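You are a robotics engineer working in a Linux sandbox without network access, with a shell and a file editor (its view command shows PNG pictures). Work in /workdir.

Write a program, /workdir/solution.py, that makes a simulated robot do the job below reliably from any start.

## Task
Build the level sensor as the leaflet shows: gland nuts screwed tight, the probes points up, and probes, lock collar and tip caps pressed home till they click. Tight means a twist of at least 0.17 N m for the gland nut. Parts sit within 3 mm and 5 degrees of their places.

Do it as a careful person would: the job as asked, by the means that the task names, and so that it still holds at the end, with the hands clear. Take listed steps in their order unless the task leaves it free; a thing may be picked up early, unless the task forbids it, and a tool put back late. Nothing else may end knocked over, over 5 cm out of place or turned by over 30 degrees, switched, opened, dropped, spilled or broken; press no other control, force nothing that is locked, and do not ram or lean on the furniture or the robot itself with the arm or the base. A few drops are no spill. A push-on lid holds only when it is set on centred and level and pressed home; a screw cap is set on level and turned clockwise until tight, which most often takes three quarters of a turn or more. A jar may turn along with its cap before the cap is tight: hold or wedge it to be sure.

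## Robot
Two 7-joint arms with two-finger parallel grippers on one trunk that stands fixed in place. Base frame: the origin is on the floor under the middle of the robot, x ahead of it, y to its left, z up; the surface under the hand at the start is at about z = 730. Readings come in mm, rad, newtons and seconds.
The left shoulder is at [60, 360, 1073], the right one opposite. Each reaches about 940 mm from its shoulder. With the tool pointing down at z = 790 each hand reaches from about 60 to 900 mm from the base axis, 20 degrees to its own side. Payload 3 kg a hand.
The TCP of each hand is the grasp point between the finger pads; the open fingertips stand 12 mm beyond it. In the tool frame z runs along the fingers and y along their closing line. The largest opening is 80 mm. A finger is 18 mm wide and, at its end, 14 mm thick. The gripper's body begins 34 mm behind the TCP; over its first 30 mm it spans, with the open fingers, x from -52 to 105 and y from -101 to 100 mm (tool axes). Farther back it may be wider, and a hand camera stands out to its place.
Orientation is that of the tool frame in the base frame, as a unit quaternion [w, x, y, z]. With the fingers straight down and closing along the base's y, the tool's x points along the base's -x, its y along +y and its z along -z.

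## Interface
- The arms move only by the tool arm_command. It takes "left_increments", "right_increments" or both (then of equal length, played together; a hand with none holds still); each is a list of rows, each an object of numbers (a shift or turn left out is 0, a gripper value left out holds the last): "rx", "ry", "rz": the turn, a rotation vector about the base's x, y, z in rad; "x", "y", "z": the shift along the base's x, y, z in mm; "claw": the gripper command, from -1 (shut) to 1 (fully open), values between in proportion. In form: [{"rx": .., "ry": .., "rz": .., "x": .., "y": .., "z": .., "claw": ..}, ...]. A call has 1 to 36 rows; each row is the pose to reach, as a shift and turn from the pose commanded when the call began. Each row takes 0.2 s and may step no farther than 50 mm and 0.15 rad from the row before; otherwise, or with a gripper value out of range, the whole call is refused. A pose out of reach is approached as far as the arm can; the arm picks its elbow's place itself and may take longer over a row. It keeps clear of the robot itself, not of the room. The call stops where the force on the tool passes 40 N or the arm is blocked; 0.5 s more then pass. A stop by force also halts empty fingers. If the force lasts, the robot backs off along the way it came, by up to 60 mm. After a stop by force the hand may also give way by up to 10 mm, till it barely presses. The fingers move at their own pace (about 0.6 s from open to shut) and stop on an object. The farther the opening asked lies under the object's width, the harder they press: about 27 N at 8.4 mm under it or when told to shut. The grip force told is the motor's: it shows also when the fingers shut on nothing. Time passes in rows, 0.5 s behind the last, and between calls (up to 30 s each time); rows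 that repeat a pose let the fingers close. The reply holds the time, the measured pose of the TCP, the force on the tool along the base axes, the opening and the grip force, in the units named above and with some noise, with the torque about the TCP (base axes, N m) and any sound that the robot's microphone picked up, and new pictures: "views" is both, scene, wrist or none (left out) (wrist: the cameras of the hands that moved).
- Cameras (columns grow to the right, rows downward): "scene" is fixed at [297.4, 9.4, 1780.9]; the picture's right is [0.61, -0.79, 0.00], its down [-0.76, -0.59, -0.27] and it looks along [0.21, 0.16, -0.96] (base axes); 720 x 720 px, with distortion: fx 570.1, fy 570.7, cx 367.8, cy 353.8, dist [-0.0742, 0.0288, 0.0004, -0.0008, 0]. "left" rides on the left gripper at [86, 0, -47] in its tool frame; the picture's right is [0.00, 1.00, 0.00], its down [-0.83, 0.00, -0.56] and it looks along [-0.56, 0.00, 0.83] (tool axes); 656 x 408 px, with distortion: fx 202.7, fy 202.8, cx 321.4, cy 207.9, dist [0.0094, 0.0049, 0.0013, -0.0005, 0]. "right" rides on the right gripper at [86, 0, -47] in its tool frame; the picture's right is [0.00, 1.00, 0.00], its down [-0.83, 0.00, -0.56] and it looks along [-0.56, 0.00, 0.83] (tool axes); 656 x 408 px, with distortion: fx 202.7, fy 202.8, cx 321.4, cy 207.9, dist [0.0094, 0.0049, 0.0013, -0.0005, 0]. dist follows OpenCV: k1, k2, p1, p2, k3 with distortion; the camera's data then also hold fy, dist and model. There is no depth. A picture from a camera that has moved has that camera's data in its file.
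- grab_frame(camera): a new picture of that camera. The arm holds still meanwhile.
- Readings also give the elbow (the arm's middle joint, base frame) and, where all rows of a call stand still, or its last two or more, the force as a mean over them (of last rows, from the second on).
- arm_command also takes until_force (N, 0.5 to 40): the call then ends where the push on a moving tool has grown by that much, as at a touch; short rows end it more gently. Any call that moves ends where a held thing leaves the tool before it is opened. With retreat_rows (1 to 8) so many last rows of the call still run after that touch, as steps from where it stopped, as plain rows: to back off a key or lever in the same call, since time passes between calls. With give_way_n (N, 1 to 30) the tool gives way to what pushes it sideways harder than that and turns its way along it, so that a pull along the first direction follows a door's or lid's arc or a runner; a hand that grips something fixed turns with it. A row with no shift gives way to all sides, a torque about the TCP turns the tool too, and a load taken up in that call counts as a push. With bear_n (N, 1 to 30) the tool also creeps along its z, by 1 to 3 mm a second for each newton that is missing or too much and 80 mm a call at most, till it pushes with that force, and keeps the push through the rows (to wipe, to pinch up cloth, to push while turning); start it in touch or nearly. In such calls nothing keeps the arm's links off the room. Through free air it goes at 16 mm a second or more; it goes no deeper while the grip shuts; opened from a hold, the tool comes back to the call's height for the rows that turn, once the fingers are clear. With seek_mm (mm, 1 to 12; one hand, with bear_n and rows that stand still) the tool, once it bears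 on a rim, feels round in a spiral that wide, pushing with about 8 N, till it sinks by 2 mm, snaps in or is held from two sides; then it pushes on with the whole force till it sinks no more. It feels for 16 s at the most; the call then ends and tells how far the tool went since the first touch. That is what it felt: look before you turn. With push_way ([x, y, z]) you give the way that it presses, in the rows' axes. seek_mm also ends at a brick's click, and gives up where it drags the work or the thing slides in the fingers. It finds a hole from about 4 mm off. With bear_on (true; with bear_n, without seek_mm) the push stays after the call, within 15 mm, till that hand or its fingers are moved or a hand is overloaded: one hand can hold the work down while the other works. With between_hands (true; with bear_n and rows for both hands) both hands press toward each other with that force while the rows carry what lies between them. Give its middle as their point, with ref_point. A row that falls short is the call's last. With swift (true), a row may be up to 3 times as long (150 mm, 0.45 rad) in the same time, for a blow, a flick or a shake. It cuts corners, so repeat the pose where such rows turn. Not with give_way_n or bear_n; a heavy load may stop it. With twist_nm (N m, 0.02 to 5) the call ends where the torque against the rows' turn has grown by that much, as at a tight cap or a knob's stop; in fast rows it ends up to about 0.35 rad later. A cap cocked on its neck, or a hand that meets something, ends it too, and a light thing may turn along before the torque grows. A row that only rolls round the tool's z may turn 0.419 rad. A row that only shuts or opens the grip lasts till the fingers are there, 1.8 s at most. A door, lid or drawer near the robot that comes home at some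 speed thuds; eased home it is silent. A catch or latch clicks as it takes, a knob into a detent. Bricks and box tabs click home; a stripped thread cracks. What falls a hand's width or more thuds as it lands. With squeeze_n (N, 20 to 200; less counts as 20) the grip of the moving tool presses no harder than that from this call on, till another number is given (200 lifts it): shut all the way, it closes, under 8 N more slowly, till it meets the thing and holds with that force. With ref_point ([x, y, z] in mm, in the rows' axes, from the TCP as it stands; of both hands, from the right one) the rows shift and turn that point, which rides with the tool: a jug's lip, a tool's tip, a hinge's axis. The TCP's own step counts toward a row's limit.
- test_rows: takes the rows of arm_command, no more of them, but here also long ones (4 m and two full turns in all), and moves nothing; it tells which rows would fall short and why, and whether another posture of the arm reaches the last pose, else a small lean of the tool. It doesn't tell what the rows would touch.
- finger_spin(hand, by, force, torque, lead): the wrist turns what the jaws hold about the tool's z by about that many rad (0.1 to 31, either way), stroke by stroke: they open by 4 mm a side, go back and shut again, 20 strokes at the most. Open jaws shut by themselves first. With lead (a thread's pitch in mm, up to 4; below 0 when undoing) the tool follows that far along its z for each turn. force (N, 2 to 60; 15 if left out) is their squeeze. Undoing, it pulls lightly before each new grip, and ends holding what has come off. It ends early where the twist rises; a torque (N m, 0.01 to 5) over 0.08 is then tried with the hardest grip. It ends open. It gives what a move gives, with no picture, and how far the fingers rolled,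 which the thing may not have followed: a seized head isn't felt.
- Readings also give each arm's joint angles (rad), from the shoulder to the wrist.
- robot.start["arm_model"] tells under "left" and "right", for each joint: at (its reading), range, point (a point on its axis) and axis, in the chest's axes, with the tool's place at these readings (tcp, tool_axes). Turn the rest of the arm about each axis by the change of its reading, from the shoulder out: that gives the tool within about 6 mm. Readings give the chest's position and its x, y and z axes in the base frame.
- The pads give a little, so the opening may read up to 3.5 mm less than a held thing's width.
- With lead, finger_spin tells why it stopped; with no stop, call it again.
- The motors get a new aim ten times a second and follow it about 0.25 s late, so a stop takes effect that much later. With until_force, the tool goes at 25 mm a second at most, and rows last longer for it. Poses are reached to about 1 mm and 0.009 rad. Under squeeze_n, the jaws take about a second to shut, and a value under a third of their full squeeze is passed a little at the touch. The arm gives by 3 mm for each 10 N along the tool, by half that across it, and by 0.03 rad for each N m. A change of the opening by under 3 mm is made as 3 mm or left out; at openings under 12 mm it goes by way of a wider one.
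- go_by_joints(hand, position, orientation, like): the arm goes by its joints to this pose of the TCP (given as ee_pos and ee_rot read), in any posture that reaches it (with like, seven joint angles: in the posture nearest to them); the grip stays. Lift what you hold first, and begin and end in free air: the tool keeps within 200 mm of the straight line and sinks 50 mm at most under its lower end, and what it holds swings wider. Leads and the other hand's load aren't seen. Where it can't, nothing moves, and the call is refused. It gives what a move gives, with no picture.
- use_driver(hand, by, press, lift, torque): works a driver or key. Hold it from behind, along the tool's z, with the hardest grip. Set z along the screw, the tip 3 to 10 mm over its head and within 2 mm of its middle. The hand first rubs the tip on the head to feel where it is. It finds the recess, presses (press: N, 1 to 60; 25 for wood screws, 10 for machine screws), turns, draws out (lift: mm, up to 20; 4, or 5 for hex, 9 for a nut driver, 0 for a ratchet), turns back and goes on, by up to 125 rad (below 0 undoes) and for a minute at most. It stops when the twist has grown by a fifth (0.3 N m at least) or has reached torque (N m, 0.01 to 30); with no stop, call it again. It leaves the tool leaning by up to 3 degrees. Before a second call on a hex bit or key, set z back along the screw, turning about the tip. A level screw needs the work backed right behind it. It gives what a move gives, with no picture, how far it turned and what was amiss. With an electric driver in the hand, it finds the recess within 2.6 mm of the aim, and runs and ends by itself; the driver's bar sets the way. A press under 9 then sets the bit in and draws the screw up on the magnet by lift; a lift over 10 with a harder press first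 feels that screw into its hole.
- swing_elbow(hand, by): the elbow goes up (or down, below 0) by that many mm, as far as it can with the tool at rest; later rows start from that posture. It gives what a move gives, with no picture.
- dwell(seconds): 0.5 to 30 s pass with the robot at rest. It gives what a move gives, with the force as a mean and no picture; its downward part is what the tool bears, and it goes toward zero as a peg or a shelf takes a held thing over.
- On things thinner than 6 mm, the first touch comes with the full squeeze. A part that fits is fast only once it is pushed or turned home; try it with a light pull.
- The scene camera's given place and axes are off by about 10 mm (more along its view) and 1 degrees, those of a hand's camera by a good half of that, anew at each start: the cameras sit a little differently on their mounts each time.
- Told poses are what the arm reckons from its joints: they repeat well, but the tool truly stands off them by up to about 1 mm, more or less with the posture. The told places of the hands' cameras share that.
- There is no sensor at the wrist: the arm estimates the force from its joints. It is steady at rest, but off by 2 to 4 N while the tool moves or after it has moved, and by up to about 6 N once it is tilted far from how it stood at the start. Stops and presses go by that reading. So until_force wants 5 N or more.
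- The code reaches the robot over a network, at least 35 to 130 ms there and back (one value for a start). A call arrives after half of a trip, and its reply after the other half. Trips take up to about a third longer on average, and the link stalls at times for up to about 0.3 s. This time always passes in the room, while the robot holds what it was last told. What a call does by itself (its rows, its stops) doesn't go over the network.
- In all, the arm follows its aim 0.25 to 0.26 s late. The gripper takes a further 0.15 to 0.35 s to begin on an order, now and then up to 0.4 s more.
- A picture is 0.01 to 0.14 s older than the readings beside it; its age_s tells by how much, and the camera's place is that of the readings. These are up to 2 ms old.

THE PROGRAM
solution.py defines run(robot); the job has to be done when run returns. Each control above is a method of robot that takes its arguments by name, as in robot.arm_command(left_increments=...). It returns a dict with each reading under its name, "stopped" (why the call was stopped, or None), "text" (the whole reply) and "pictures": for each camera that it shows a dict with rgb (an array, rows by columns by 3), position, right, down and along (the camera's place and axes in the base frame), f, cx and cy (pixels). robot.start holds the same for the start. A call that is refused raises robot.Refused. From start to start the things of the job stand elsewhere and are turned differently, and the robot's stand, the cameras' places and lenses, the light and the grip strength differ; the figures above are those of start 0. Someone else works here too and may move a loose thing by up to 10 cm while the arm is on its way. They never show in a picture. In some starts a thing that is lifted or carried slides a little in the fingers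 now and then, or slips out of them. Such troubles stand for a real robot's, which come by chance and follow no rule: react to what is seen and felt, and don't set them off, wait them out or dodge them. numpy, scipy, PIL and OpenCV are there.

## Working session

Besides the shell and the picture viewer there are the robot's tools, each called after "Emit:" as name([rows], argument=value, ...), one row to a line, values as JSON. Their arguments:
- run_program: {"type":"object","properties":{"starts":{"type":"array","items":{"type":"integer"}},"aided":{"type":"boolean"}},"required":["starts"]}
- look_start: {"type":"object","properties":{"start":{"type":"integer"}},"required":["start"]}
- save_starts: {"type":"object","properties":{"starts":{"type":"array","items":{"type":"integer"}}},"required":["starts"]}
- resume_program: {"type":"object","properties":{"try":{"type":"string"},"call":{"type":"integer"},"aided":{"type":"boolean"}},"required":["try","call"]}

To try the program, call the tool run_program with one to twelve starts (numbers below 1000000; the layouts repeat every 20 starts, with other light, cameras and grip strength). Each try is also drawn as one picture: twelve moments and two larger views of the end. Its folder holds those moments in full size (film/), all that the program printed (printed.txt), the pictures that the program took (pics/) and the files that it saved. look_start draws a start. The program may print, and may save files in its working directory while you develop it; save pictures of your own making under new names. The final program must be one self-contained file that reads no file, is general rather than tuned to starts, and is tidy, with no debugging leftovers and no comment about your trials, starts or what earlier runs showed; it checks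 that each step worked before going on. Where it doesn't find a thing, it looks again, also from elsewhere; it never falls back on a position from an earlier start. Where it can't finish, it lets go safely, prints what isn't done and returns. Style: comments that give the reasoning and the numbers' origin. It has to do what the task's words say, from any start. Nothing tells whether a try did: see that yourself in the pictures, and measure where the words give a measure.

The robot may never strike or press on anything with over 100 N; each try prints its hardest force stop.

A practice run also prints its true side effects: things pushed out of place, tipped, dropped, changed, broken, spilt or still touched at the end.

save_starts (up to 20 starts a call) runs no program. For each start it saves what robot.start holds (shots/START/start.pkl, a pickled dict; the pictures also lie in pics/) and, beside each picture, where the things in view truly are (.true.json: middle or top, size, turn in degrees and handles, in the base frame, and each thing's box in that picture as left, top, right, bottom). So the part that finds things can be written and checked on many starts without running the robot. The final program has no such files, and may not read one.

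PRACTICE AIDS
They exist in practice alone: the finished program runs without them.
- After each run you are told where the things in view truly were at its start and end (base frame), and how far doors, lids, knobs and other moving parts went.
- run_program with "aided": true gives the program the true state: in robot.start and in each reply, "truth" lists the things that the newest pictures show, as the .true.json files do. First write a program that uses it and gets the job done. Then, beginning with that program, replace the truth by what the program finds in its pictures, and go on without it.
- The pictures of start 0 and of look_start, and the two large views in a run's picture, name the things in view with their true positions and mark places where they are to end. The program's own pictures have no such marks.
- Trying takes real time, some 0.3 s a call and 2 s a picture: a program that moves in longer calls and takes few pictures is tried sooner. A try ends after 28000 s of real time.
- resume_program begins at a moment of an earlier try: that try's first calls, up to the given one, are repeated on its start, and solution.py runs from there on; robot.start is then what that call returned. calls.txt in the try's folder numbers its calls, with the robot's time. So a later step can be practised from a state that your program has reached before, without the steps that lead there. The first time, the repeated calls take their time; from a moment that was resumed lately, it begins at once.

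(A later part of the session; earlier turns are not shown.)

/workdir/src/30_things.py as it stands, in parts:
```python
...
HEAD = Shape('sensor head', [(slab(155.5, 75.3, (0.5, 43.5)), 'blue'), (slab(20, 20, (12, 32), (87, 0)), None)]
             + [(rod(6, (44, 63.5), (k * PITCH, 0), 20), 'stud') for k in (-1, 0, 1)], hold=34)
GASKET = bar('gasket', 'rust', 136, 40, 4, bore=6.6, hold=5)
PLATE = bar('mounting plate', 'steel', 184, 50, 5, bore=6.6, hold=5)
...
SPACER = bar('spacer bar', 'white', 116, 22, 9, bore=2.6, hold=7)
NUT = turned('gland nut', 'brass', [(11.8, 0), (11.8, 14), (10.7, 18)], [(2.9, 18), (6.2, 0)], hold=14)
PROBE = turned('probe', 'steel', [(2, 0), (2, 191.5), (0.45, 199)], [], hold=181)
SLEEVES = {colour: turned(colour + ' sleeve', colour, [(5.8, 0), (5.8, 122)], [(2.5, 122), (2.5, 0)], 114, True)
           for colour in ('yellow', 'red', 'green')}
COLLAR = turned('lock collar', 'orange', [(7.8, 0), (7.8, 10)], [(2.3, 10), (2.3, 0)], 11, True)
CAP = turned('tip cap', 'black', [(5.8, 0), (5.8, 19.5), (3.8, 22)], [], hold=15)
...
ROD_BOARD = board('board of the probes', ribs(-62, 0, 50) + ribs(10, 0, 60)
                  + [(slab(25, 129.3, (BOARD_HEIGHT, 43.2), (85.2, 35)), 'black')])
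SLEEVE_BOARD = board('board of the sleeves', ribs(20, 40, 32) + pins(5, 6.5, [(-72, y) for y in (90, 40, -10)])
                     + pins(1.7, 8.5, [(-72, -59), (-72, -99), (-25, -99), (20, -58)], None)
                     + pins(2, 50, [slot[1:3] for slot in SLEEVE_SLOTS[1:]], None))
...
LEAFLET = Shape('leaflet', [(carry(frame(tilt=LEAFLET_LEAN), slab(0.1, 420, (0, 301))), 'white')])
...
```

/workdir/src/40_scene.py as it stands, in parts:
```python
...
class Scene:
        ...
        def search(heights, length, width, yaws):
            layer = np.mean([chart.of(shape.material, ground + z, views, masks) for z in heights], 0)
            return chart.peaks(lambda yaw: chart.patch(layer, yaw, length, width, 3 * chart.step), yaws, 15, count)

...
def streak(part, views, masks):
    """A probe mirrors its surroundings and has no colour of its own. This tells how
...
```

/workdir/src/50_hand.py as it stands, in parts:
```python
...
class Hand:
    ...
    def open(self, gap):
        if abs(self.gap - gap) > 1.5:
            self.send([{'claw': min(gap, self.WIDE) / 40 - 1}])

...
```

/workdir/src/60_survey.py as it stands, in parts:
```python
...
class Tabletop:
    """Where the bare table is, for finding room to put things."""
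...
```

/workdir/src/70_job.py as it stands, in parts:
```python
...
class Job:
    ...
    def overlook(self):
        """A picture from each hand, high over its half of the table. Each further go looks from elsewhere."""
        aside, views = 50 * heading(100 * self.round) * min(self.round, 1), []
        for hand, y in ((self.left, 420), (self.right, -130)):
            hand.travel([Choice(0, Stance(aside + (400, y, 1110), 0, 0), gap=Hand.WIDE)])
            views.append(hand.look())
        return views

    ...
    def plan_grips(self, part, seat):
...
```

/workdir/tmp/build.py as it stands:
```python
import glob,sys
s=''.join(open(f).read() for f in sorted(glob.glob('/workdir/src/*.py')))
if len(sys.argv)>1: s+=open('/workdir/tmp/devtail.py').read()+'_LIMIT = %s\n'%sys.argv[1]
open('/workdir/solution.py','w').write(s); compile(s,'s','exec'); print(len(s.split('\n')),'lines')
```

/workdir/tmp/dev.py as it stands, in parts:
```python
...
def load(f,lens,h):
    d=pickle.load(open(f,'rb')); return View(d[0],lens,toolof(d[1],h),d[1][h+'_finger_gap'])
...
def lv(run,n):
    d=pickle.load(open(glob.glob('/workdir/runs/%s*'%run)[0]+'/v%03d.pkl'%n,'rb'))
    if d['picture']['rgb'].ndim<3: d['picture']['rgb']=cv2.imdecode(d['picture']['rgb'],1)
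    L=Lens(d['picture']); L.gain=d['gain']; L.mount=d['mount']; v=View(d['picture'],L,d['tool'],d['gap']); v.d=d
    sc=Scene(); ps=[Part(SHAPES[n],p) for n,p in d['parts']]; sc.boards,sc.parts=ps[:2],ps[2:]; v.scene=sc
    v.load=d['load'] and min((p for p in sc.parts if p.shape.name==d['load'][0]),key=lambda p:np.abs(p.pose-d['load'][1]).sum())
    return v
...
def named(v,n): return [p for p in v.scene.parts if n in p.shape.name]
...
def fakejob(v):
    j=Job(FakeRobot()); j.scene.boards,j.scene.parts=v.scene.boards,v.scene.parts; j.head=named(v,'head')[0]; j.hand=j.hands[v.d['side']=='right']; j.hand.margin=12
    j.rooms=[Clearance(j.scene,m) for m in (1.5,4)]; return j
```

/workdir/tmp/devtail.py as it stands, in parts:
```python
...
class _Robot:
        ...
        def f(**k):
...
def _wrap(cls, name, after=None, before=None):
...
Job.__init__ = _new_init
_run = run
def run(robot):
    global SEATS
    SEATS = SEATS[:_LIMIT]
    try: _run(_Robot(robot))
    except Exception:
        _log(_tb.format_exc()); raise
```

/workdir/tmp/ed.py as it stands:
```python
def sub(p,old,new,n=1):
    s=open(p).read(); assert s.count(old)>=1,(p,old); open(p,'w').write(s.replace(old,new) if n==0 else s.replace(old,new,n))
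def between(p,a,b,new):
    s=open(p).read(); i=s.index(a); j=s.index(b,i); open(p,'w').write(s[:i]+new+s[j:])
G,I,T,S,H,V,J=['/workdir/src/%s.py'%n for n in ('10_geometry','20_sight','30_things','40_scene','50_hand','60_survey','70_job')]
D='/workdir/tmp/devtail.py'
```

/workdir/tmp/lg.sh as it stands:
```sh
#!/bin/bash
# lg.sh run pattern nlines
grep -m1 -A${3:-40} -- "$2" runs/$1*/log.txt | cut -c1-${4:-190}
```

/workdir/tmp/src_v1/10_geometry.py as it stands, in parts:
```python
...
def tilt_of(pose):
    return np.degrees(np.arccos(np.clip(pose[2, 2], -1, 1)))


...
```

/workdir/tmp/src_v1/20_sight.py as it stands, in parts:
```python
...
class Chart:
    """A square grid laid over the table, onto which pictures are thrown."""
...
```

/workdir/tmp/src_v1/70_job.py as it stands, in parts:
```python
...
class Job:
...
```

```bash
cd /workdir; python - <<'EOF'
exec(open('/workdir/tmp/ed.py').read())
sub(J,"for hand, y in ((self.left, 420), (self.right, -130)):","for hand, y in sorted(zip(self.hands, (420, -130)), key=lambda pair: pair[0] is not self.hand):")
sub(D,"_run = run\n",'''_SH = [HEAD, GASKET, PLATE, SPACER, NUT, PROBE, COLLAR, CAP, LEAFLET, ROD_BOARD, SLEEVE_BOARD, *SLEEVES.values()]
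_CL = [Part, Scene, Tabletop, Chart, Seat]
class _PK(_pk.Pickler):
    def persistent_id(s, o):
        for i, x in enumerate(_SH + _CL):
            if o is x: return i
class _UP(_pk.Unpickler):
    def persistent_load(s, i): return (_SH + _CL)[i]
def _save(s, seat):
    if s.round: return
    _PK(open('state%02d.pkl' % _ALL.index(seat), 'wb')).dump(dict(scene=s.scene.__dict__, built=s.built, tight=s.tight, head=s.head, top={k: v for k, v in s.tabletop.__dict__.items() if k in ('bare', 'corners')}, clicks=s.link.clicks, side=s.hand.side,
        hands=[(h.lens.gain, h.lens.mount, h.easy_joints) for h in s.hands], t=s.link.reading['time_s'], n=_ST['n']))
_wrap(Job, 'build_in', None, _save)
_ALL = SEATS[:]
def _restore(robot, f):
    st = _UP(open(f, 'rb')).load()
    robot.start = dict(robot.start, pictures={h: robot.grab_frame(camera=h)['pictures'][h] for h in ('left', 'right')})
    def survey(s):
        s.scene.__dict__.update(st['scene']); s.built, s.tight, s.head, s.link.clicks = st['built'], st['tight'], st['head'], st['clicks']
        s.tabletop = t = Tabletop.__new__(Tabletop); t.__dict__.update(st['top']); t.scene, t.chart = s.scene, Chart((600, 250), 800, 5); t.cells = np.dstack([t.chart.xy, np.zeros(t.chart.xy.shape[:2])])
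        for h, (g, m, q) in zip(s.hands, st['hands']): h.lens.gain, h.lens.mount, h.easy_joints, h.margin = g, m, q, 12.
        s.hand = s.hands[st['side'] == 'right']
        return True
    Job.survey, Job.site_head = survey, lambda s: True
    return int(f[-6:-4])
_run = run
''')
sub(D,'''    SEATS = SEATS[:_LIMIT]
    try: _run(_Robot(robot))''','''    robot = _Robot(robot)
    SEATS = SEATS[_restore(robot, _STATE) if _STATE else 0:_LIMIT]
    try: _run(robot)''')
sub('/workdir/tmp/build.py',"'_LIMIT = %s\\n'%sys.argv[1]","'_LIMIT = %s\\n_STATE = %r\\n'%(sys.argv[1],(sys.argv+[None])[2])")
EOF
grep -n 'no way' -B8 runs/013_start27/log.txt | head -30 | cut -c1-150
cat > tmp/t12.py <<'EOF'
exec(open('tmp/dev.py').read())
v=lv('013_start27',46); j=fakejob(v)
for p in named(v,'nut'):
  for h in j.hands:
    j.hand=h; t=time.time(); c=sorted(j.plan_grips(p,SEATS[3]),key=lambda c:c.cost); print(p.middle,tilt_of(p.pose),h.side,len(c),time.time()-t,[('%.0f'%x.cost,x.then.yaw,x.then.lean,x.gap) for x in c[:4]])
EOF
python tmp/t12.py
```

```text
144- 356.8 #208   found_in (array([ 0. , -0. ,  1.3]), 't1.8', 'err [ 0.  -0.3  1.3] truetilt 0') clicks 0
145- 356.8 #208 DONE gland nut at the cable gland
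146- 356.8 #208 == gland nut in the middle round 0
147- 361.9 #213   look v040 right [598.9   2.8 840.7] 165 -0
148- 369.4 #218   look v041 right [640.4  13.3 838.5] 45 -0
149- 373.4 #222   look v042 right [606.3   6.1 838.5] -30 -0
150- 373.4 #222   best 0.74 gland nut [624.   -4.7 739.4] t0 err [-0.   0.3  0.4] truetilt 0
151- 373.4 #222   pick
152: 373.4 #222 MISHAP in pick the right arm found no way to where it has to go
153- 373.4 #222 == gland nut in the middle round 1
154- 373.4 #222   found_in None clicks 0
155- 376.2 #226   look v043 right [647.9 -12.1 839.7] -15 -0
156- 379.2 #229   look v044 right [614.  -21.4 839.6] 60 0
157- 385.8 #234   look v045 right [602.3   7.7 838.4] 150 -0
158- 385.8 #234   best 0.77 gland nut [623.9  -4.8 739.5] t0 err [-0.1  0.2  0.5] truetilt 0
159- 385.8 #234   pick
160: 385.8 #234 MISHAP in pick the right arm found no way to where it has to go
161- 385.8 #234 == gland nut in the middle round 2
162- 385.8 #234   found_in None clicks 0
163- 387.4 #237   look v046 right [602.4   7.8 839.8] 150 -0
164- 394.4 #242   look v047 right [641.7  13.  840.6] 45 0
165- 398.5 #246   look v048 right [606.1   5.  838.5] -30 0
166- 398.5 #246   best 0.74 gland nut [623.8  -4.7 739.5] t0 err [-0.2  0.3  0.5] truetilt 0
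167- 398.5 #246   pick
168: 398.5 #246 MISHAP in pick the right arm found no way to where it has to go
169- 398.5 #246 == gland nut in the middle round 3
170- 398.5 #246   found_in None clicks 0
171- 401.4 #250   look v049 right [648.4 -11.  840.3] -15 0
172- 405.4 #254   look v050 right [614.3 -22.1 839. ] 60 0
173- 411.7 #259   look v051 right [602.3   7.3 838.9] 150 -0
[623.95  -4.8  739.48] 0.0 left 7 0.16303682327270508 [('12', np.int64(350), 0, np.float64(35.6)), ('17', np.int64(350), 0, np.float64(31.6)), ('20', np.int64(50), 0, np.float64(31.6)), ('35', np.int64(350), 0, np.float64(28.6))]
[623.95  -4.8  739.48] 0.0 right 6 0.13671422004699707 [('13', np.int64(350), 0, np.float64(35.6)), ('17', np.int64(50), 0, np.float64(31.6)), ('18', np.int64(350), 0, np.float64(31.6)), ('35', np.int64(50), 0, np.float64(28.6))]
[ 344.46 -160.41  747.95] 0.0 left 540 0.20461320877075195 [('4', np.int64(250), 0, np.float64(35.6)), ('4', np.int64(260), 0, np.float64(35.6)), ('4', np.int64(270), 0, np.float64(35.6)), ('4', np.int64(240), 0, np.float64(35.6))]
[ 344.46 -160.41  747.95] 0.0 right 546 0.20343589782714844 [('14', np.int64(90), 12, np.float64(35.6)), ('14', np.int64(80), 12, np.float64(35.6)), ('14', np.int64(110), 12, np.float64(35.6)), ('14', np.int64(70), 0, np.float64(35.6))]
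[466.   195.03 792.  ] 0.0 left 540 0.20680928230285645 [('4', np.int64(290), 0, np.float64(35.6)), ('4', np.int64(280), 0, np.float64(35.6)), ('4', np.int64(310), 0, np.float64(35.6)), ('4', np.int64(320), 0, np.float64(35.6))]
[466.   195.03 792.  ] 0.0 right 516 0.2001044750213623 [('4', np.int64(100), 0, np.float64(35.6)), ('4', np.int64(90), 0, np.float64(35.6)), ('4', np.int64(70), 0, np.float64(35.6)), ('4', np.int64(110), 0, np.float64(35.6))]
```

```bash
cd /workdir
python tmp/build.py 17
```

```text
1723 lines
```

Emit:
run_program(starts=[27,23,25,26], aided=true)

```text
start 27: the program ran to its end; ended at 1740 s after 1123 calls; force stops 6, the hardest at 68 N; side effects: none; picture: runs/015_start27/film.png
truly, at the start (base frame, mm): sensor head middle [510.0, 305.0, 762.0], turned 70.0 degrees; flange gasket middle [393.0, 565.0, 753.0], turned -90.0 degrees; mounting plate middle [465.0, 565.0, 753.0], turned -90.0 degrees; yellow sleeve middle [545.0, -90.0, 800.0], turned -90.0 degrees; red sleeve middle [545.0, -145.0, 800.0], turned -90.0 degrees; green sleeve middle [545.0, -35.0, 800.0], turned -90.0 degrees; spacer bar middle [475.0, -15.0, 755.0], turned -90.0 degrees; gland nut middle [313.0, -38.0, 739.0], turned -74.0 degrees; ground probe middle [540.0, 650.0, 842.0], turned -90.0 degrees; tip cap middle [354.0, -90.0, 745.0], turned -95.0 degrees; gland nut middle [624.0, -5.0, 739.0], turned -14.0 degrees; ground probe middle [539.0, 600.0, 842.0], turned -90.0 degrees; tip cap middle [507.0, -167.0, 745.0], turned 19.0 degrees; gland nut middle [344.0, -160.0, 748.0], turned 103.0 degrees; ground probe middle [540.0, 550.0, 842.0], turned -90.0 degrees; tip cap middle [574.0, -148.0, 745.0], turned -175.0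 degrees
truly, at the end (base frame, mm): sensor head middle [427.0, 196.0, 762.0], turned -2.0 degrees; flange gasket middle [417.0, 197.0, 776.0], turned 179.0 degrees; mounting plate middle [417.0, 196.0, 780.0], turned 178.0 degrees; yellow sleeve middle [371.0, 198.0, 862.0], turned -113.0 degrees; red sleeve middle [417.0, 196.0, 862.0], turned -36.0 degrees; green sleeve middle [463.0, 194.0, 862.0], turned -62.0 degrees; spacer bar middle [417.0, 196.0, 927.0], turned -2.0 degrees; gland nut middle [464.0, 195.0, 792.0], turned -87.0 degrees; ground probe middle [372.0, 198.0, 866.0], turned -162.0 degrees; tip cap middle [464.0, 195.0, 960.0], turned -11.0 degrees; gland nut middle [418.0, 196.0, 792.0], turned 104.0 degrees; tip cap middle [418.0, 196.0, 960.0], turned -114.0 degrees; gland nut middle [372.0, 198.0, 792.0], turned 152.0 degrees; ground probe middle [463.0, 195.0, 865.0], turned -162.0 degrees; tip cap middle [372.0, 198.0, 960.0], turned -130.0 degrees; lock collar middle [418.0, 196.0, 938.0], turned 107.0 degrees
Trying again: the left arm was stopped: stopped in row 4 (left hand): the force on the tool passed its limit at 46 N (the readings are from after the stop); the commanded pose is now the measured one.
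Trying again: the left arm was stopped: stopped in row 4 (left hand): the force on the tool passed its limit at 68 N (the readings are from after the stop); the commanded pose is now the measured one.
Trying again: the left arm was stopped: stopped in row 4 (left hand): the force on the tool passed its limit at 44 N (the readings are from after the stop); the commanded pose is now the measured one.
Trying again: the left arm was stopped: stopped in row 4 (left hand): the force on the tool passed its limit at 45 N (the readings are from after the stop); the commanded pose is now the measured one.
Trying again: the left arm was stopped: stopped in row 4 (left hand): the force on the tool passed its limit at 54 N (the readings are from after the stop); the commanded pose is now the measured one.
Trying again: the left arm was stopped: stopped in row 4 (left hand): the force on the tool passed its limit at 50 N (the readings are from after the stop); the commanded pose is now the measured one.
Trying again: the red sleeve slipped out of the fingers.
Trying again: the tip cap slipped out of the fingers.
The level sensor is built.

start 23: the program ran to its end; ended at 321 s after 262 calls; force stops 9, the hardest at 58 N; side effects: none; picture: runs/015_start23/film.png
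truly, at the start (base frame, mm): sensor head middle [666.0, 179.0, 762.0], turned 1.0 degrees; flange gasket middle [493.0, 465.0, 753.0], turned -90.0 degrees; mounting plate middle [565.0, 465.0, 753.0], turned -90.0 degrees; yellow sleeve middle [640.0, -186.0, 800.0], turned -87.0 degrees; red sleeve middle [642.0, -241.0, 800.0], turned -87.0 degrees; green sleeve middle [637.0, -132.0, 800.0], turned -87.0 degrees; spacer bar middle [566.0, -115.0, 755.0], turned -87.0 degrees; gland nut middle [485.0, -133.0, 748.0], turned -78.0 degrees; ground probe middle [639.0, 550.0, 842.0], turned -90.0 degrees; tip cap middle [673.0, -197.0, 745.0], turned 100.0 degrees; gland nut middle [710.0, -53.0, 739.0], turned 26.0 degrees; ground probe middle [640.0, 500.0, 842.0], turned -90.0 degrees; tip cap middle [395.0, -267.0, 736.0], turned -29.0 degrees; gland nut middle [599.0, -269.0, 748.0], turned -109.0 degrees; ground probe middle [640.0, 450.0, 842.0], turned -90.0 degrees; tip cap middle [406.0, -191.0, 736.0], turned 179.0 degrees
truly, at the end (base frame, mm): sensor head middle [476.0, 109.0, 762.0], turned 0.0 degrees; flange gasket middle [466.0, 108.0, 776.0], turned 0.0 degrees; mounting plate middle [565.0, 465.0, 753.0], turned -90.0 degrees; yellow sleeve middle [640.0, -186.0, 800.0], turned -87.0 degrees; red sleeve middle [642.0, -241.0, 800.0], turned -87.0 degrees; green sleeve middle [637.0, -132.0, 800.0], turned -87.0 degrees; spacer bar middle [566.0, -115.0, 755.0], turned -87.0 degrees; gland nut middle [485.0, -133.0, 748.0], turned -78.0 degrees; tip cap middle [673.0, -197.0, 745.0], turned 100.0 degrees; gland nut middle [710.0, -53.0, 739.0], turned 26.0 degrees; ground probe middle [640.0, 500.0, 842.0], turned -90.0 degrees; tip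 cap middle [395.0, -267.0, 736.0], turned -29.0 degrees; gland nut middle [599.0, -269.0, 748.0], turned -109.0 degrees; ground probe middle [638.0, 450.0, 842.0], turned -101.0 degrees; tip cap middle [406.0, -191.0, 736.0], turned 179.0 degrees; lock collar middle [461.0, -224.0, 744.0], turned -33.0 degrees
Trying again: the left arm was stopped: stopped in row 5 (left hand): the force on the tool passed its limit at 57 N (the readings are from after the stop); the commanded pose is now the measured one.
Trying again: the left arm was stopped: stopped in row 5 (left hand): the force on the tool passed its limit at 44 N (the readings are from after the stop); the commanded pose is now the measured one.
Trying again: the left arm was stopped: stopped in row 5 (left hand): the force on the tool passed its limit at 58 N (the readings are from after the stop); the commanded pose is now the measured one.
Trying again: the left arm was stopped: stopped in row 5 (left hand): the force on the tool passed its limit at 45 N (the readings are from after the stop); the commanded pose is now the measured one.
Trying again: the left arm was stopped: stopped in row 5 (left hand): the force on the tool passed its limit at 57 N (the readings are from after the stop); the commanded pose is now the measured one.
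Trying again: the left arm was stopped: stopped in row 5 (left hand): the force on the tool passed its limit at 45 N (the readings are from after the stop); the commanded pose is now the measured one.
Trying again: the left arm was stopped: stopped in row 8 (left hand): the force on the tool passed its limit at 50 N (the readings are from after the stop); the commanded pose is now the measured one.
Trying again: the left arm was stopped: stopped in row 8 (left hand): the force on the tool passed its limit at 56 N (the readings are from after the stop); the commanded pose is now the measured one.
Trying again: the left arm was stopped: stopped in row 5 (left hand): the force on the tool passed its limit at 54 N (the readings are from after the stop); the commanded pose is now the measured one.
Trying again: the robot refused a move: row 1 steps farther than a row can; nothing moved.
Could not clear the left hand: the robot refused a move: row 1 steps farther than a row can; nothing moved.
Not done: mounting plate; gland nut at the cable gland; gland nut in the middle; gland nut on the outer stud; probe at the cable gland; probe in the middle; probe on the outer stud; yellow sleeve on the outer stud; red sleeve in the middle; green sleeve at the cable gland; spacer bar; lock collar in the middle; tip cap at the cable gland; tip cap in the middle; tip cap on the outer stud.

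start 25: the program ran to its end; ended at 285 s after 234 calls; force stops 8, the hardest at 56 N; side effects: none; picture: runs/015_start25/film.png
truly, at the start (base frame, mm): sensor head middle [632.0, 216.0, 762.0], turned 162.0 degrees; flange gasket middle [543.0, 565.0, 753.0], turned -90.0 degrees; mounting plate middle [615.0, 565.0, 753.0], turned -90.0 degrees; yellow sleeve middle [695.0, -90.0, 800.0], turned -90.0 degrees; red sleeve middle [695.0, -145.0, 800.0], turned -90.0 degrees; green sleeve middle [695.0, -35.0, 800.0], turned -90.0 degrees; spacer bar middle [625.0, -15.0, 755.0], turned -90.0 degrees; gland nut middle [759.0, 3.0, 739.0], turned 49.0 degrees; ground probe middle [689.0, 650.0, 842.0], turned -90.0 degrees; tip cap middle [533.0, -115.0, 750.0], turned -90.0 degrees; gland nut middle [575.0, 18.0, 748.0], turned 45.0 degrees; ground probe middle [689.0, 600.0, 842.0], turned -90.0 degrees; tip cap middle [634.0, -157.0, 745.0], turned -90.0 degrees; gland nut middle [487.0, -143.0, 748.0], turned -5.0 degrees; ground probe middle [689.0, 550.0, 842.0], turned -90.0 degrees; tip cap middle [486.0, -56.0, 745.0], turned 92.0 degrees
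truly, at the end (base frame, mm): sensor head middle [502.0, 140.0, 762.0], turned 180.0 degrees; flange gasket middle [511.0, 140.0, 776.0], turned 0.0 degrees; mounting plate middle [615.0, 565.0, 753.0], turned -90.0 degrees; yellow sleeve middle [695.0, -90.0, 800.0], turned -90.0 degrees; red sleeve middle [695.0, -145.0, 800.0], turned -90.0 degrees; green sleeve middle [695.0, -35.0, 800.0], turned -90.0 degrees; spacer bar middle [625.0, -15.0, 755.0], turned -90.0 degrees; gland nut middle [759.0, 3.0, 739.0], turned 49.0 degrees; ground probe middle [690.0, 650.0, 842.0], turned -90.0 degrees; tip cap middle [533.0, -115.0, 750.0], turned -90.0 degrees; gland nut middle [575.0, 18.0, 748.0], turned 45.0 degrees; ground probe middle [690.0, 600.0, 842.0], turned -90.0 degrees; tip cap middle [634.0, -157.0, 745.0], turned -90.0 degrees; gland nut middle [487.0, -143.0, 748.0], turned -5.0 degrees; ground probe middle [691.0, 551.0, 842.0], turned -90.0 degrees; tip cap middle [486.0, -56.0, 745.0], turned 92.0 degrees
Trying again: the left arm was stopped: stopped in row 5 (left hand): the force on the tool passed its limit at 50 N (the readings are from after the stop); the commanded pose is now the measured one.
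Trying again: the left arm was stopped: stopped in row 5 (left hand): the force on the tool passed its limit at 51 N (the readings are from after the stop); the commanded pose is now the measured one.
Trying again: the left arm was stopped: stopped in row 5 (left hand): the force on the tool passed its limit at 56 N (the readings are from after the stop); the commanded pose is now the measured one.
Trying again: the left arm was stopped: stopped in row 5 (left hand): the force on the tool passed its limit at 50 N (the readings are from after the stop); the commanded pose is now the measured one.
Trying again: the left arm was stopped: stopped in row 5 (left hand): the force on the tool passed its limit at 49 N (the readings are from after the stop); the commanded pose is now the measured one.
Trying again: the left arm was stopped: stopped in row 5 (left hand): the force on the tool passed its limit at 49 N (the readings are from after the stop); the commanded pose is now the measured one.
Trying again: the left arm was stopped: stopped in row 5 (left hand): the force on the tool passed its limit at 52 N (the readings are from after the stop); the commanded pose is now the measured one.
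Trying again: the left arm was stopped: stopped in row 5 (left hand): the force on the tool passed its limit at 55 N (the readings are from after the stop); the commanded pose is now the measured one.
Trying again: the robot refused a move: row 1 steps farther than a row can; nothing moved.
Trying again: the robot refused a move: row 1 steps farther than a row can; nothing moved.
Could not clear the left hand: the robot refused a move: row 1 steps farther than a row can; nothing moved.
Not done: mounting plate; gland nut at the cable gland; gland nut in the middle; gland nut on the outer stud; probe at the cable gland; probe in the middle; probe on the outer stud; yellow sleeve on the outer stud; red sleeve in the middle; green sleeve at the cable gland; spacer bar; lock collar in the middle; tip cap at the cable gland; tip cap in the middle; tip cap on the outer stud.

start 26: the program ran to its end; ended at 1640 s after 1027 calls; force stops 5, the hardest at 70 N; side effects: none; picture: runs/015_start26/film.png
truly, at the start (base frame, mm): sensor head middle [410.0, 139.0, 762.0], turned 84.0 degrees; flange gasket middle [393.0, 465.0, 753.0], turned -90.0 degrees; mounting plate middle [465.0, 465.0, 753.0], turned -90.0 degrees; yellow sleeve middle [545.0, -190.0, 800.0], turned -90.0 degrees; red sleeve middle [545.0, -245.0, 800.0], turned -90.0 degrees; green sleeve middle [545.0, -135.0, 800.0], turned -90.0 degrees; spacer bar middle [475.0, -115.0, 755.0], turned -90.0 degrees; gland nut middle [637.0, -41.0, 739.0], turned 3.0 degrees; ground probe middle [540.0, 550.0, 842.0], turned -90.0 degrees; tip cap middle [363.0, -220.0, 745.0], turned -149.0 degrees; gland nut middle [307.0, -91.0, 739.0], turned 115.0 degrees; ground probe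 middle [539.0, 500.0, 842.0], turned -90.0 degrees; tip cap middle [480.0, -269.0, 745.0], turned 59.0 degrees; gland nut middle [328.0, -252.0, 748.0], turned -90.0 degrees; ground probe middle [540.0, 450.0, 842.0], turned -90.0 degrees; tip cap middle [514.0, -157.0, 745.0], turned 95.0 degrees
truly, at the end (base frame, mm): sensor head middle [431.0, 113.0, 762.0], turned 0.0 degrees; mounting plate middle [421.0, 112.0, 780.0], turned 180.0 degrees; yellow sleeve middle [375.0, 113.0, 862.0], turned -32.0 degrees; red sleeve middle [421.0, 113.0, 862.0], turned -36.0 degrees; green sleeve middle [467.0, 112.0, 862.0], turned -38.0 degrees; spacer bar middle [421.0, 113.0, 927.0], turned 0.0 degrees; gland nut middle [422.0, 113.0, 792.0], turned 52.0 degrees; ground probe middle [375.0, 112.0, 866.0], turned -139.0 degrees; tip cap middle [468.0, 112.0, 960.0], turned -64.0 degrees; gland nut middle [468.0, 112.0, 792.0], turned -160.0 degrees; ground probe middle [421.0, 113.0, 865.0], turned -152.0 degrees; tip cap middle [422.0, 113.0, 960.0], turned -38.0 degrees; gland nut middle [376.0, 113.0, 792.0], turned -161.0 degrees; ground probe middle [468.0, 112.0, 866.0], turned -165.0 degrees; tip cap middle [376.0, 113.0, 960.0], turned 69.0 degrees; lock collar middle [422.0, 113.0, 938.0], turned 51.0 degrees
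Trying again: the left arm was stopped: stopped in row 1 (left hand): the force on the tool passed its limit at 40 N (the readings are from after the stop); the commanded pose is now the measured one.
Trying again: the left arm was stopped: stopped in row 4 (left hand): the force on the tool passed its limit at 62 N (the readings are from after the stop); the commanded pose is now the measured one.
Trying again: the left arm was stopped: stopped in row 4 (left hand): the force on the tool passed its limit at 70 N (the readings are from after the stop); the commanded pose is now the measured one.
Trying again: the left arm was stopped: stopped in row 7 (left hand): the force on the tool passed its limit at 42 N (the readings are from after the stop); the commanded pose is now the measured one.
Trying again: the left arm was stopped: stopped in row 7 (left hand): the force on the tool passed its limit at 49 N (the readings are from after the stop); the commanded pose is now the measured one.
The level sensor is built.
```

```bash
cd /workdir; tmp/lg.sh 015_start25 '== mounting plate' 45 220; echo; tmp/lg.sh 015_start26 '== site' 75 220
```

```text
 113.5 #100 == mounting plate round 0
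 116.9 #103   look v022 left [595.7 569.7 839.6] -15 0 q [ 0.2  0.5 -0.6  2.1  0.5  0.6 -0.9]
 123.9 #108   look v023 left [614.9 493.6 839.6] -90 0 q [ 0.2  0.5 -0.4  2.1  0.3  0.6 -2. ]
 123.9 #108   best 0.76 mounting plate [615.  564.2 752.9] t0 err [-0.  -0.8 -0.1] truetilt 0
 123.9 #108   pick
 128.2 #113     arm_command  [625.0, 558.5, 900.4] [0.4, 1.8, 3.3] 54.5 stopped in row 5 (left hand): the force on the tool passed its limit at 50 N (the readings are from after the stop); the commanded pose is now the m
 129.6 #113 MISHAP in pick the left arm was stopped: stopped in row 5 (left hand): the force on the tool passed its limit at 50 N (the readings are from after the stop); the commanded pose is now the measured one
 129.6 #113 == mounting plate round 1
 129.6 #113   found_in None clicks 0
 136.2 #119   look v024 left [615.  493.8 839.2] -90 0 q [ 0.2  0.5 -0.4  2.1  0.3  0.6 -2. ]
 143.1 #124   look v025 left [594.6 569.7 838.9] -15 0 q [ 0.2  0.5 -0.6  2.1  0.5  0.6 -1. ]
 143.1 #124   best 0.76 mounting plate [615.  564.2 752.7] t0 err [-0.  -0.8 -0.3] truetilt 0
 143.1 #124   pick
 149.4 #129     arm_command  [626.0, 558.8, 900.5] [0.5, -0.2, 1.7] 54.5 stopped in row 5 (left hand): the force on the tool passed its limit at 51 N (the readings are from after the stop); the commanded pose is now the 
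 150.9 #129 MISHAP in pick the left arm was stopped: stopped in row 5 (left hand): the force on the tool passed its limit at 51 N (the readings are from after the stop); the commanded pose is now the measured one
 150.9 #129 == mounting plate round 2
 150.9 #129   found_in None clicks 0
 157.7 #135   look v026 left [615.2 494.6 840.1] -90 -0 q [ 0.1  0.5 -0.3  2.1  0.3  0.6 -2. ]
 164.6 #140   look v027 left [595.8 568.6 838.8] -15 -0 q [ 0.2  0.5 -0.5  2.1  0.4  0.6 -0.9]
 164.6 #140   best 0.76 mounting plate [615.2 564.2 752.6] t0 err [ 0.2 -0.8 -0.4] truetilt 0
 164.6 #140   pick
 170.9 #145     arm_command  [626.8, 558.3, 899.2] [1.5, 0.6, 1.4] 54.5 stopped in row 5 (left hand): the force on the tool passed its limit at 56 N (the readings are from after the stop); the commanded pose is now the m
 172.3 #145 MISHAP in pick the left arm was stopped: stopped in row 5 (left hand): the force on the tool passed its limit at 56 N (the readings are from after the stop); the commanded pose is now the measured one
 172.3 #145 == mounting plate round 3
 172.3 #145   found_in None clicks 0
 179.3 #151   look v028 left [615.3 494.9 838.7] -90 0 q [ 0.1  0.5 -0.3  2.1  0.2  0.6 -2. ]
 186.5 #156   look v029 left [595.1 568.5 838.7] -15 0 q [ 0.1  0.5 -0.5  2.1  0.4  0.6 -0.9]
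 186.5 #156   best 0.75 mounting plate [615.3 564.  752.1] t0 err [ 0.3 -1.  -0.9] truetilt 0
 186.5 #156   pick
 192.8 #161     arm_command  [624.6, 566.6, 899.3] [-1.2, 0.8, -1.3] 54.5 stopped in row 5 (left hand): the force on the tool passed its limit at 50 N (the readings are from after the stop); the commanded pose is now the
 194.2 #161 MISHAP in pick the left arm was stopped: stopped in row 5 (left hand): the force on the tool passed its limit at 50 N (the readings are from after the stop); the commanded pose is now the measured one
 194.2 #161 == mounting plate round 4
 194.2 #161   found_in None clicks 0
 200.8 #167   look v030 left [615.7 494.2 838.6] -90 -0 q [ 0.   0.4 -0.3  2.1  0.2  0.6 -1.9]
 208.1 #172   look v031 left [595.8 569.1 838.9] -15 -0 q [ 0.1  0.5 -0.4  2.1  0.3  0.6 -0.9]
 208.1 #172   best 0.74 mounting plate [615.  564.2 752.8] t0 err [-0.  -0.8 -0.2] truetilt 0
 208.1 #172   pick
 214.1 #177     arm_command  [625.2, 558.8, 899.8] [1.4, 1.0, 2.4] 54.5 stopped in row 5 (left hand): the force on the tool passed its limit at 49 N (the readings are from after the stop); the commanded pose is now the m
 215.5 #177 MISHAP in pick the left arm was stopped: stopped in row 5 (left hand): the force on the tool passed its limit at 49 N (the readings are from after the stop); the commanded pose is now the measured one
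 215.5 #177 == mounting plate round 5
 215.5 #177   found_in None clicks 0
 222.1 #183   look v032 left [614.7 494.4 838.4] -90 -0 q [-0.   0.4 -0.2  2.1  0.2  0.6 -1.9]
 229.4 #188   look v033 left [595.  569.8 838.6] -15 -0 q [ 0.   0.5 -0.4  2.1  0.3  0.6 -0.9]
 229.4 #188   best 0.77 mounting plate [615.2 564.4 753.1] t0 err [ 0.2 -0.6  0.1] truetilt 0
 229.4 #188   pick
 236.1 #193     arm_command  [623.6, 559.1, 900.3] [0.1, 1.3, 1.2] 54.5 stopped in row 5 (left hand): the force on the tool passed its limit at 49 N (the readings are from after the stop); the commanded pose is now the m

  48.7 #37 == site 0
  55.3 #41   look v011 left [385.4 117.7 848.3] -150 0 q [ 1.2  0.1 -0.6  2.7  0.1  0.4 -2.1]
  58.4 #44   look v012 left [414.  106.4 848.6] -75 0 q [ 1.4  0.2 -0.7  2.6  0.3  0.4 -0.9]
  58.4 #44     fit(track) 0.58 sensor head d [ 0.6 -0.2  0. ]
  58.4 #44   track True [407.5 130.3 730. ] 83.9 []
  58.4 #44   pick
  61.1 #48   look v013 left [408.1 129.9 789.6] -96 -0 q [ 1.1  0.3 -0.4  2.6  0.6  0.3 -1.5]
  61.1 #48     fit(pick) 0.43 sensor head d [ 0.4 -0.1  0. ]
  67.3 #53   take sensor head [407.9 130.2 751.5] t0 gap 76.0 stance [407.7 129.9 768.3] -96 -0 grip [ 0.5  0.1 38.3]
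  72.9 #58     arm_command  [422.1, 114.9, 768.8] [1.0, -2.6, 1.0] 79.9 stopped in row 1 (left hand): the force on the tool passed its limit at 40 N (the readings are from after the stop); the commanded pose is now the m
  73.8 #58 MISHAP in release the left arm was stopped: stopped in row 1 (left hand): the force on the tool passed its limit at 40 N (the readings are from after the stop); the commanded pose is now the measured one
  73.8 #58 == site 1
  77.2 #63   look v014 left [396.5 115.6 848.2] -180 -0 q [ 0.9  0.1 -0.2  2.7  0.1  0.4 -2.6]
  80.2 #66   look v015 left [415.2  91.  848.9] -105 0 q [ 1.   0.2 -0.4  2.6  0.1  0.4 -1.3]
  80.2 #66     fit(track) 0.62 sensor head d [-0.6  0.5  0. ]
  80.2 #66   track True [420.8 115.8 730. ] 0.1 []
  80.2 #66 == gasket round 0
  83.2 #69   look v016 left [383.  441.1 823.6] -105 -0 q [ 0.5  0.  -0.8  2.9  0.   0.2 -2.1]
  86.2 #72   look v017 left [413.1 452.2 823.5] -30 -0 q [ 0.7  0.1 -0.9  2.8  0.4  0.3 -1. ]
  86.2 #72   best 0.86 gasket [391.4 464.9 752.5] t1 err [-1.6 -0.1 -0.5] truetilt 0
  86.2 #72   pick
  90.2 #76   look v018 left [391.6 465.5 781. ] -90 -0 q [ 0.1  0.2 -0.3  2.8  0.6  0.1 -2.3]
  90.2 #76     fit(pick) 0.76 gasket d [ 0.2 -0.8  0. ]
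  96.9 #81   take gasket [392.1 464.1 752.5] t0 gap 39.5 stance [392.1 463.8 759.1] -90 0 grip [0.3 0.  8.6]
  96.9 #81   offer
 101.9 #85   look v019 left [421.6  36.  829.7] -0 0 q [ 1.3  0.3 -0.5  2.4  0.4  0.4  0.5]
 101.9 #85   regard steady 0.74 z 0.58 free 0.81 dfoot [ 1.   0.2 -0. ] dlean -0.3 err [-0.7  1.2 -0.9] truetilt 0
 101.9 #85     fit(track) 0.65 sensor head d [ 0.4 -0.9  0. ]
 101.9 #85   track True [421.2 114.9 730. ] 0.1 []
 108.2 #91     arm_command 6 [422.1, 113.6, 801.5] [-0.9, -1.3, -0.9] 39.5 stopped in row 5 (left hand): TOUCH  
 113.6 #96     arm_command 6 [423.9, 114.5, 799.2] [-1.4, -2.5, -0.2] 39.5 stopped in row 6 (left hand): TOUCH  
 121.0 #101   lay
 123.2 #103   release [423.2 116.3 786.4] 0 -1
 123.2 #103 == gasket round 1
 126.6 #108   look v020 left [446.3 115.1 849.7] 0 0 q [ 1.2  0.2 -0.6  2.5  0.3  0.5  0.4]
 129.9 #111   look v021 left [427.6  90.6 848.3] -75 0 q [ 1.   0.2 -0.3  2.5  0.1  0.4 -0.8]
 129.9 #111     fit(track) 0.60 sensor head d [0.2 1.1 0. ]
 129.9 #111   track True [421.4 116.  730. ] 0.1 []
 129.9 #111   found_in (array([-0.6,  0.3, -0.5]), 't2.2', 'err [-1.1  0.2 -0.5] truetilt 0') clicks 0
 129.9 #111 DONE gasket
 129.9 #111 == mounting plate round 0
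 136.7 #116   look v022 left [443.5 469.9 839.8] -15 -0 q [ 0.6  0.1 -0.8  2.7  0.2  0.3 -0.7]
 144.0 #121   look v023 left [462.6 395.3 839.8] -90 -0 q [ 1.   0.2 -1.   2.7  0.4  0.4 -1.9]
 144.0 #121   best 0.83 mounting plate [463.3 465.1 752.2] t1 err [-1.7  0.1 -0.8] truetilt 0
 144.0 #121   pick
 148.6 #126     arm_command  [475.0, 464.6, 899.0] [-2.3, -1.9, 4.2] 55.4 stopped in row 4 (left hand): the force on the tool passed its limit at 62 N (the readings are from after the stop); the commanded pose is now the
 149.9 #126 MISHAP in pick the left arm was stopped: stopped in row 4 (left hand): the force on the tool passed its limit at 62 N (the readings are from after the stop); the commanded pose is now the measured one
 149.9 #126 == mounting plate round 1
 149.9 #126   found_in None clicks 0
 156.8 #132   look v024 left [463.2 394.8 838.4] -90 0 q [ 1.   0.2 -1.   2.7  0.4  0.4 -2. ]
 164.3 #137   look v025 left [444.  470.3 839.6] -15 0 q [ 0.7  0.1 -0.9  2.7  0.3  0.4 -0.8]
 164.3 #137   best 0.83 mounting plate [463.4 465.1 752.2] t1 err [-1.6  0.1 -0.8] truetilt 0
 164.3 #137   pick
 170.5 #142     arm_command  [475.4, 463.9, 897.9] [0.2, -2.0, -0.5] 55.4 stopped in row 4 (left hand): the force on the tool passed its limit at 70 N (the readings are from after the stop); the commanded pose is now the
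 171.8 #142 MISHAP in pick the left arm was stopped: stopped in row 4 (left hand): the force on the tool passed its limit at 70 N (the readings are from after the stop); the commanded pose is now the measured one
 171.8 #142 == mounting plate round 2
 171.8 #142   found_in None clicks 0
 178.7 #148   look v026 left [463.6 395.  839.2] -90 -0 q [ 1.1  0.2 -1.1  2.7  0.5  0.4 -2. ]
 186.5 #153   look v027 left [444.3 470.3 839.2] -15 -0 q [ 0.7  0.1 -0.9  2.7  0.4  0.4 -0.8]
 186.5 #153   best 0.83 mounting plate [463.9 465.7 752. ] t1 err [-1.1 -0.3 -1. ] truetilt 0
 186.5 #153   pick
 192.9 #158     arm_command  [472.8, 466.9, 854.5] [-1.1, 0.1, 2.9] 55.4 stopped in row 7 (left hand): the force on the tool passed its limit at 42 N (the readings are from after the stop); the commanded pose is now the 
 194.9 #158 MISHAP in pick the left arm was stopped: stopped in row 7 (left hand): the force on the tool passed its limit at 42 N (the readings are from after the stop); the commanded pose is now the measured one
 194.9 #158 == mounting plate round 3
 194.9 #158   found_in None clicks 0
 202.5 #164   look v028 left [463.6 396.7 838.5] -90 -0 q [ 1.9 -0.2 -2.1  2.7 -0.5  0.4 -1.3]
 210.0 #169   look v029 left [444.9 470.4 837.8] -15 0 q [ 1.1  0.3 -1.2  2.7  0.7  0.4 -1.1]
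 210.0 #169   best 0.84 mounting plate [464.  465.5 752.3] t0 err [-1.  -0.5 -0.7] truetilt 0
 210.0 #169   pick
 216.4 #174     arm_command  [474.7, 468.3, 852.8] [-0.6, -2.7, 1.4] 55.4 stopped in row 7 (left hand): the force on the tool passed its limit at 49 N (the readings are from after the stop); the commanded pose is now the
 218.3 #174 MISHAP in pick the left arm was stopped: stopped in row 7 (left hand): the force on the tool passed its limit at 49 N (the readings are from after the stop); the commanded pose is now the measured one
 218.3 #174 == mounting plate round 4
 218.3 #174   found_in None clicks 0
 225.6 #180   look v030 left [464.2 395.8 838.6] -90 -0 q [ 1.1  0.3 -1.1  2.7  0.6  0.4 -2.1]
 233.1 #185   look v031 left [444.6 470.8 838.5] -15 0 q [ 1.1  0.4 -1.3  2.7  0.9  0.5 -1.2]
 233.1 #185   best 0.84 mounting plate [463.9 465.5 752.5] t1 err [-1.1  0.5 -0.5] truetilt 0
```

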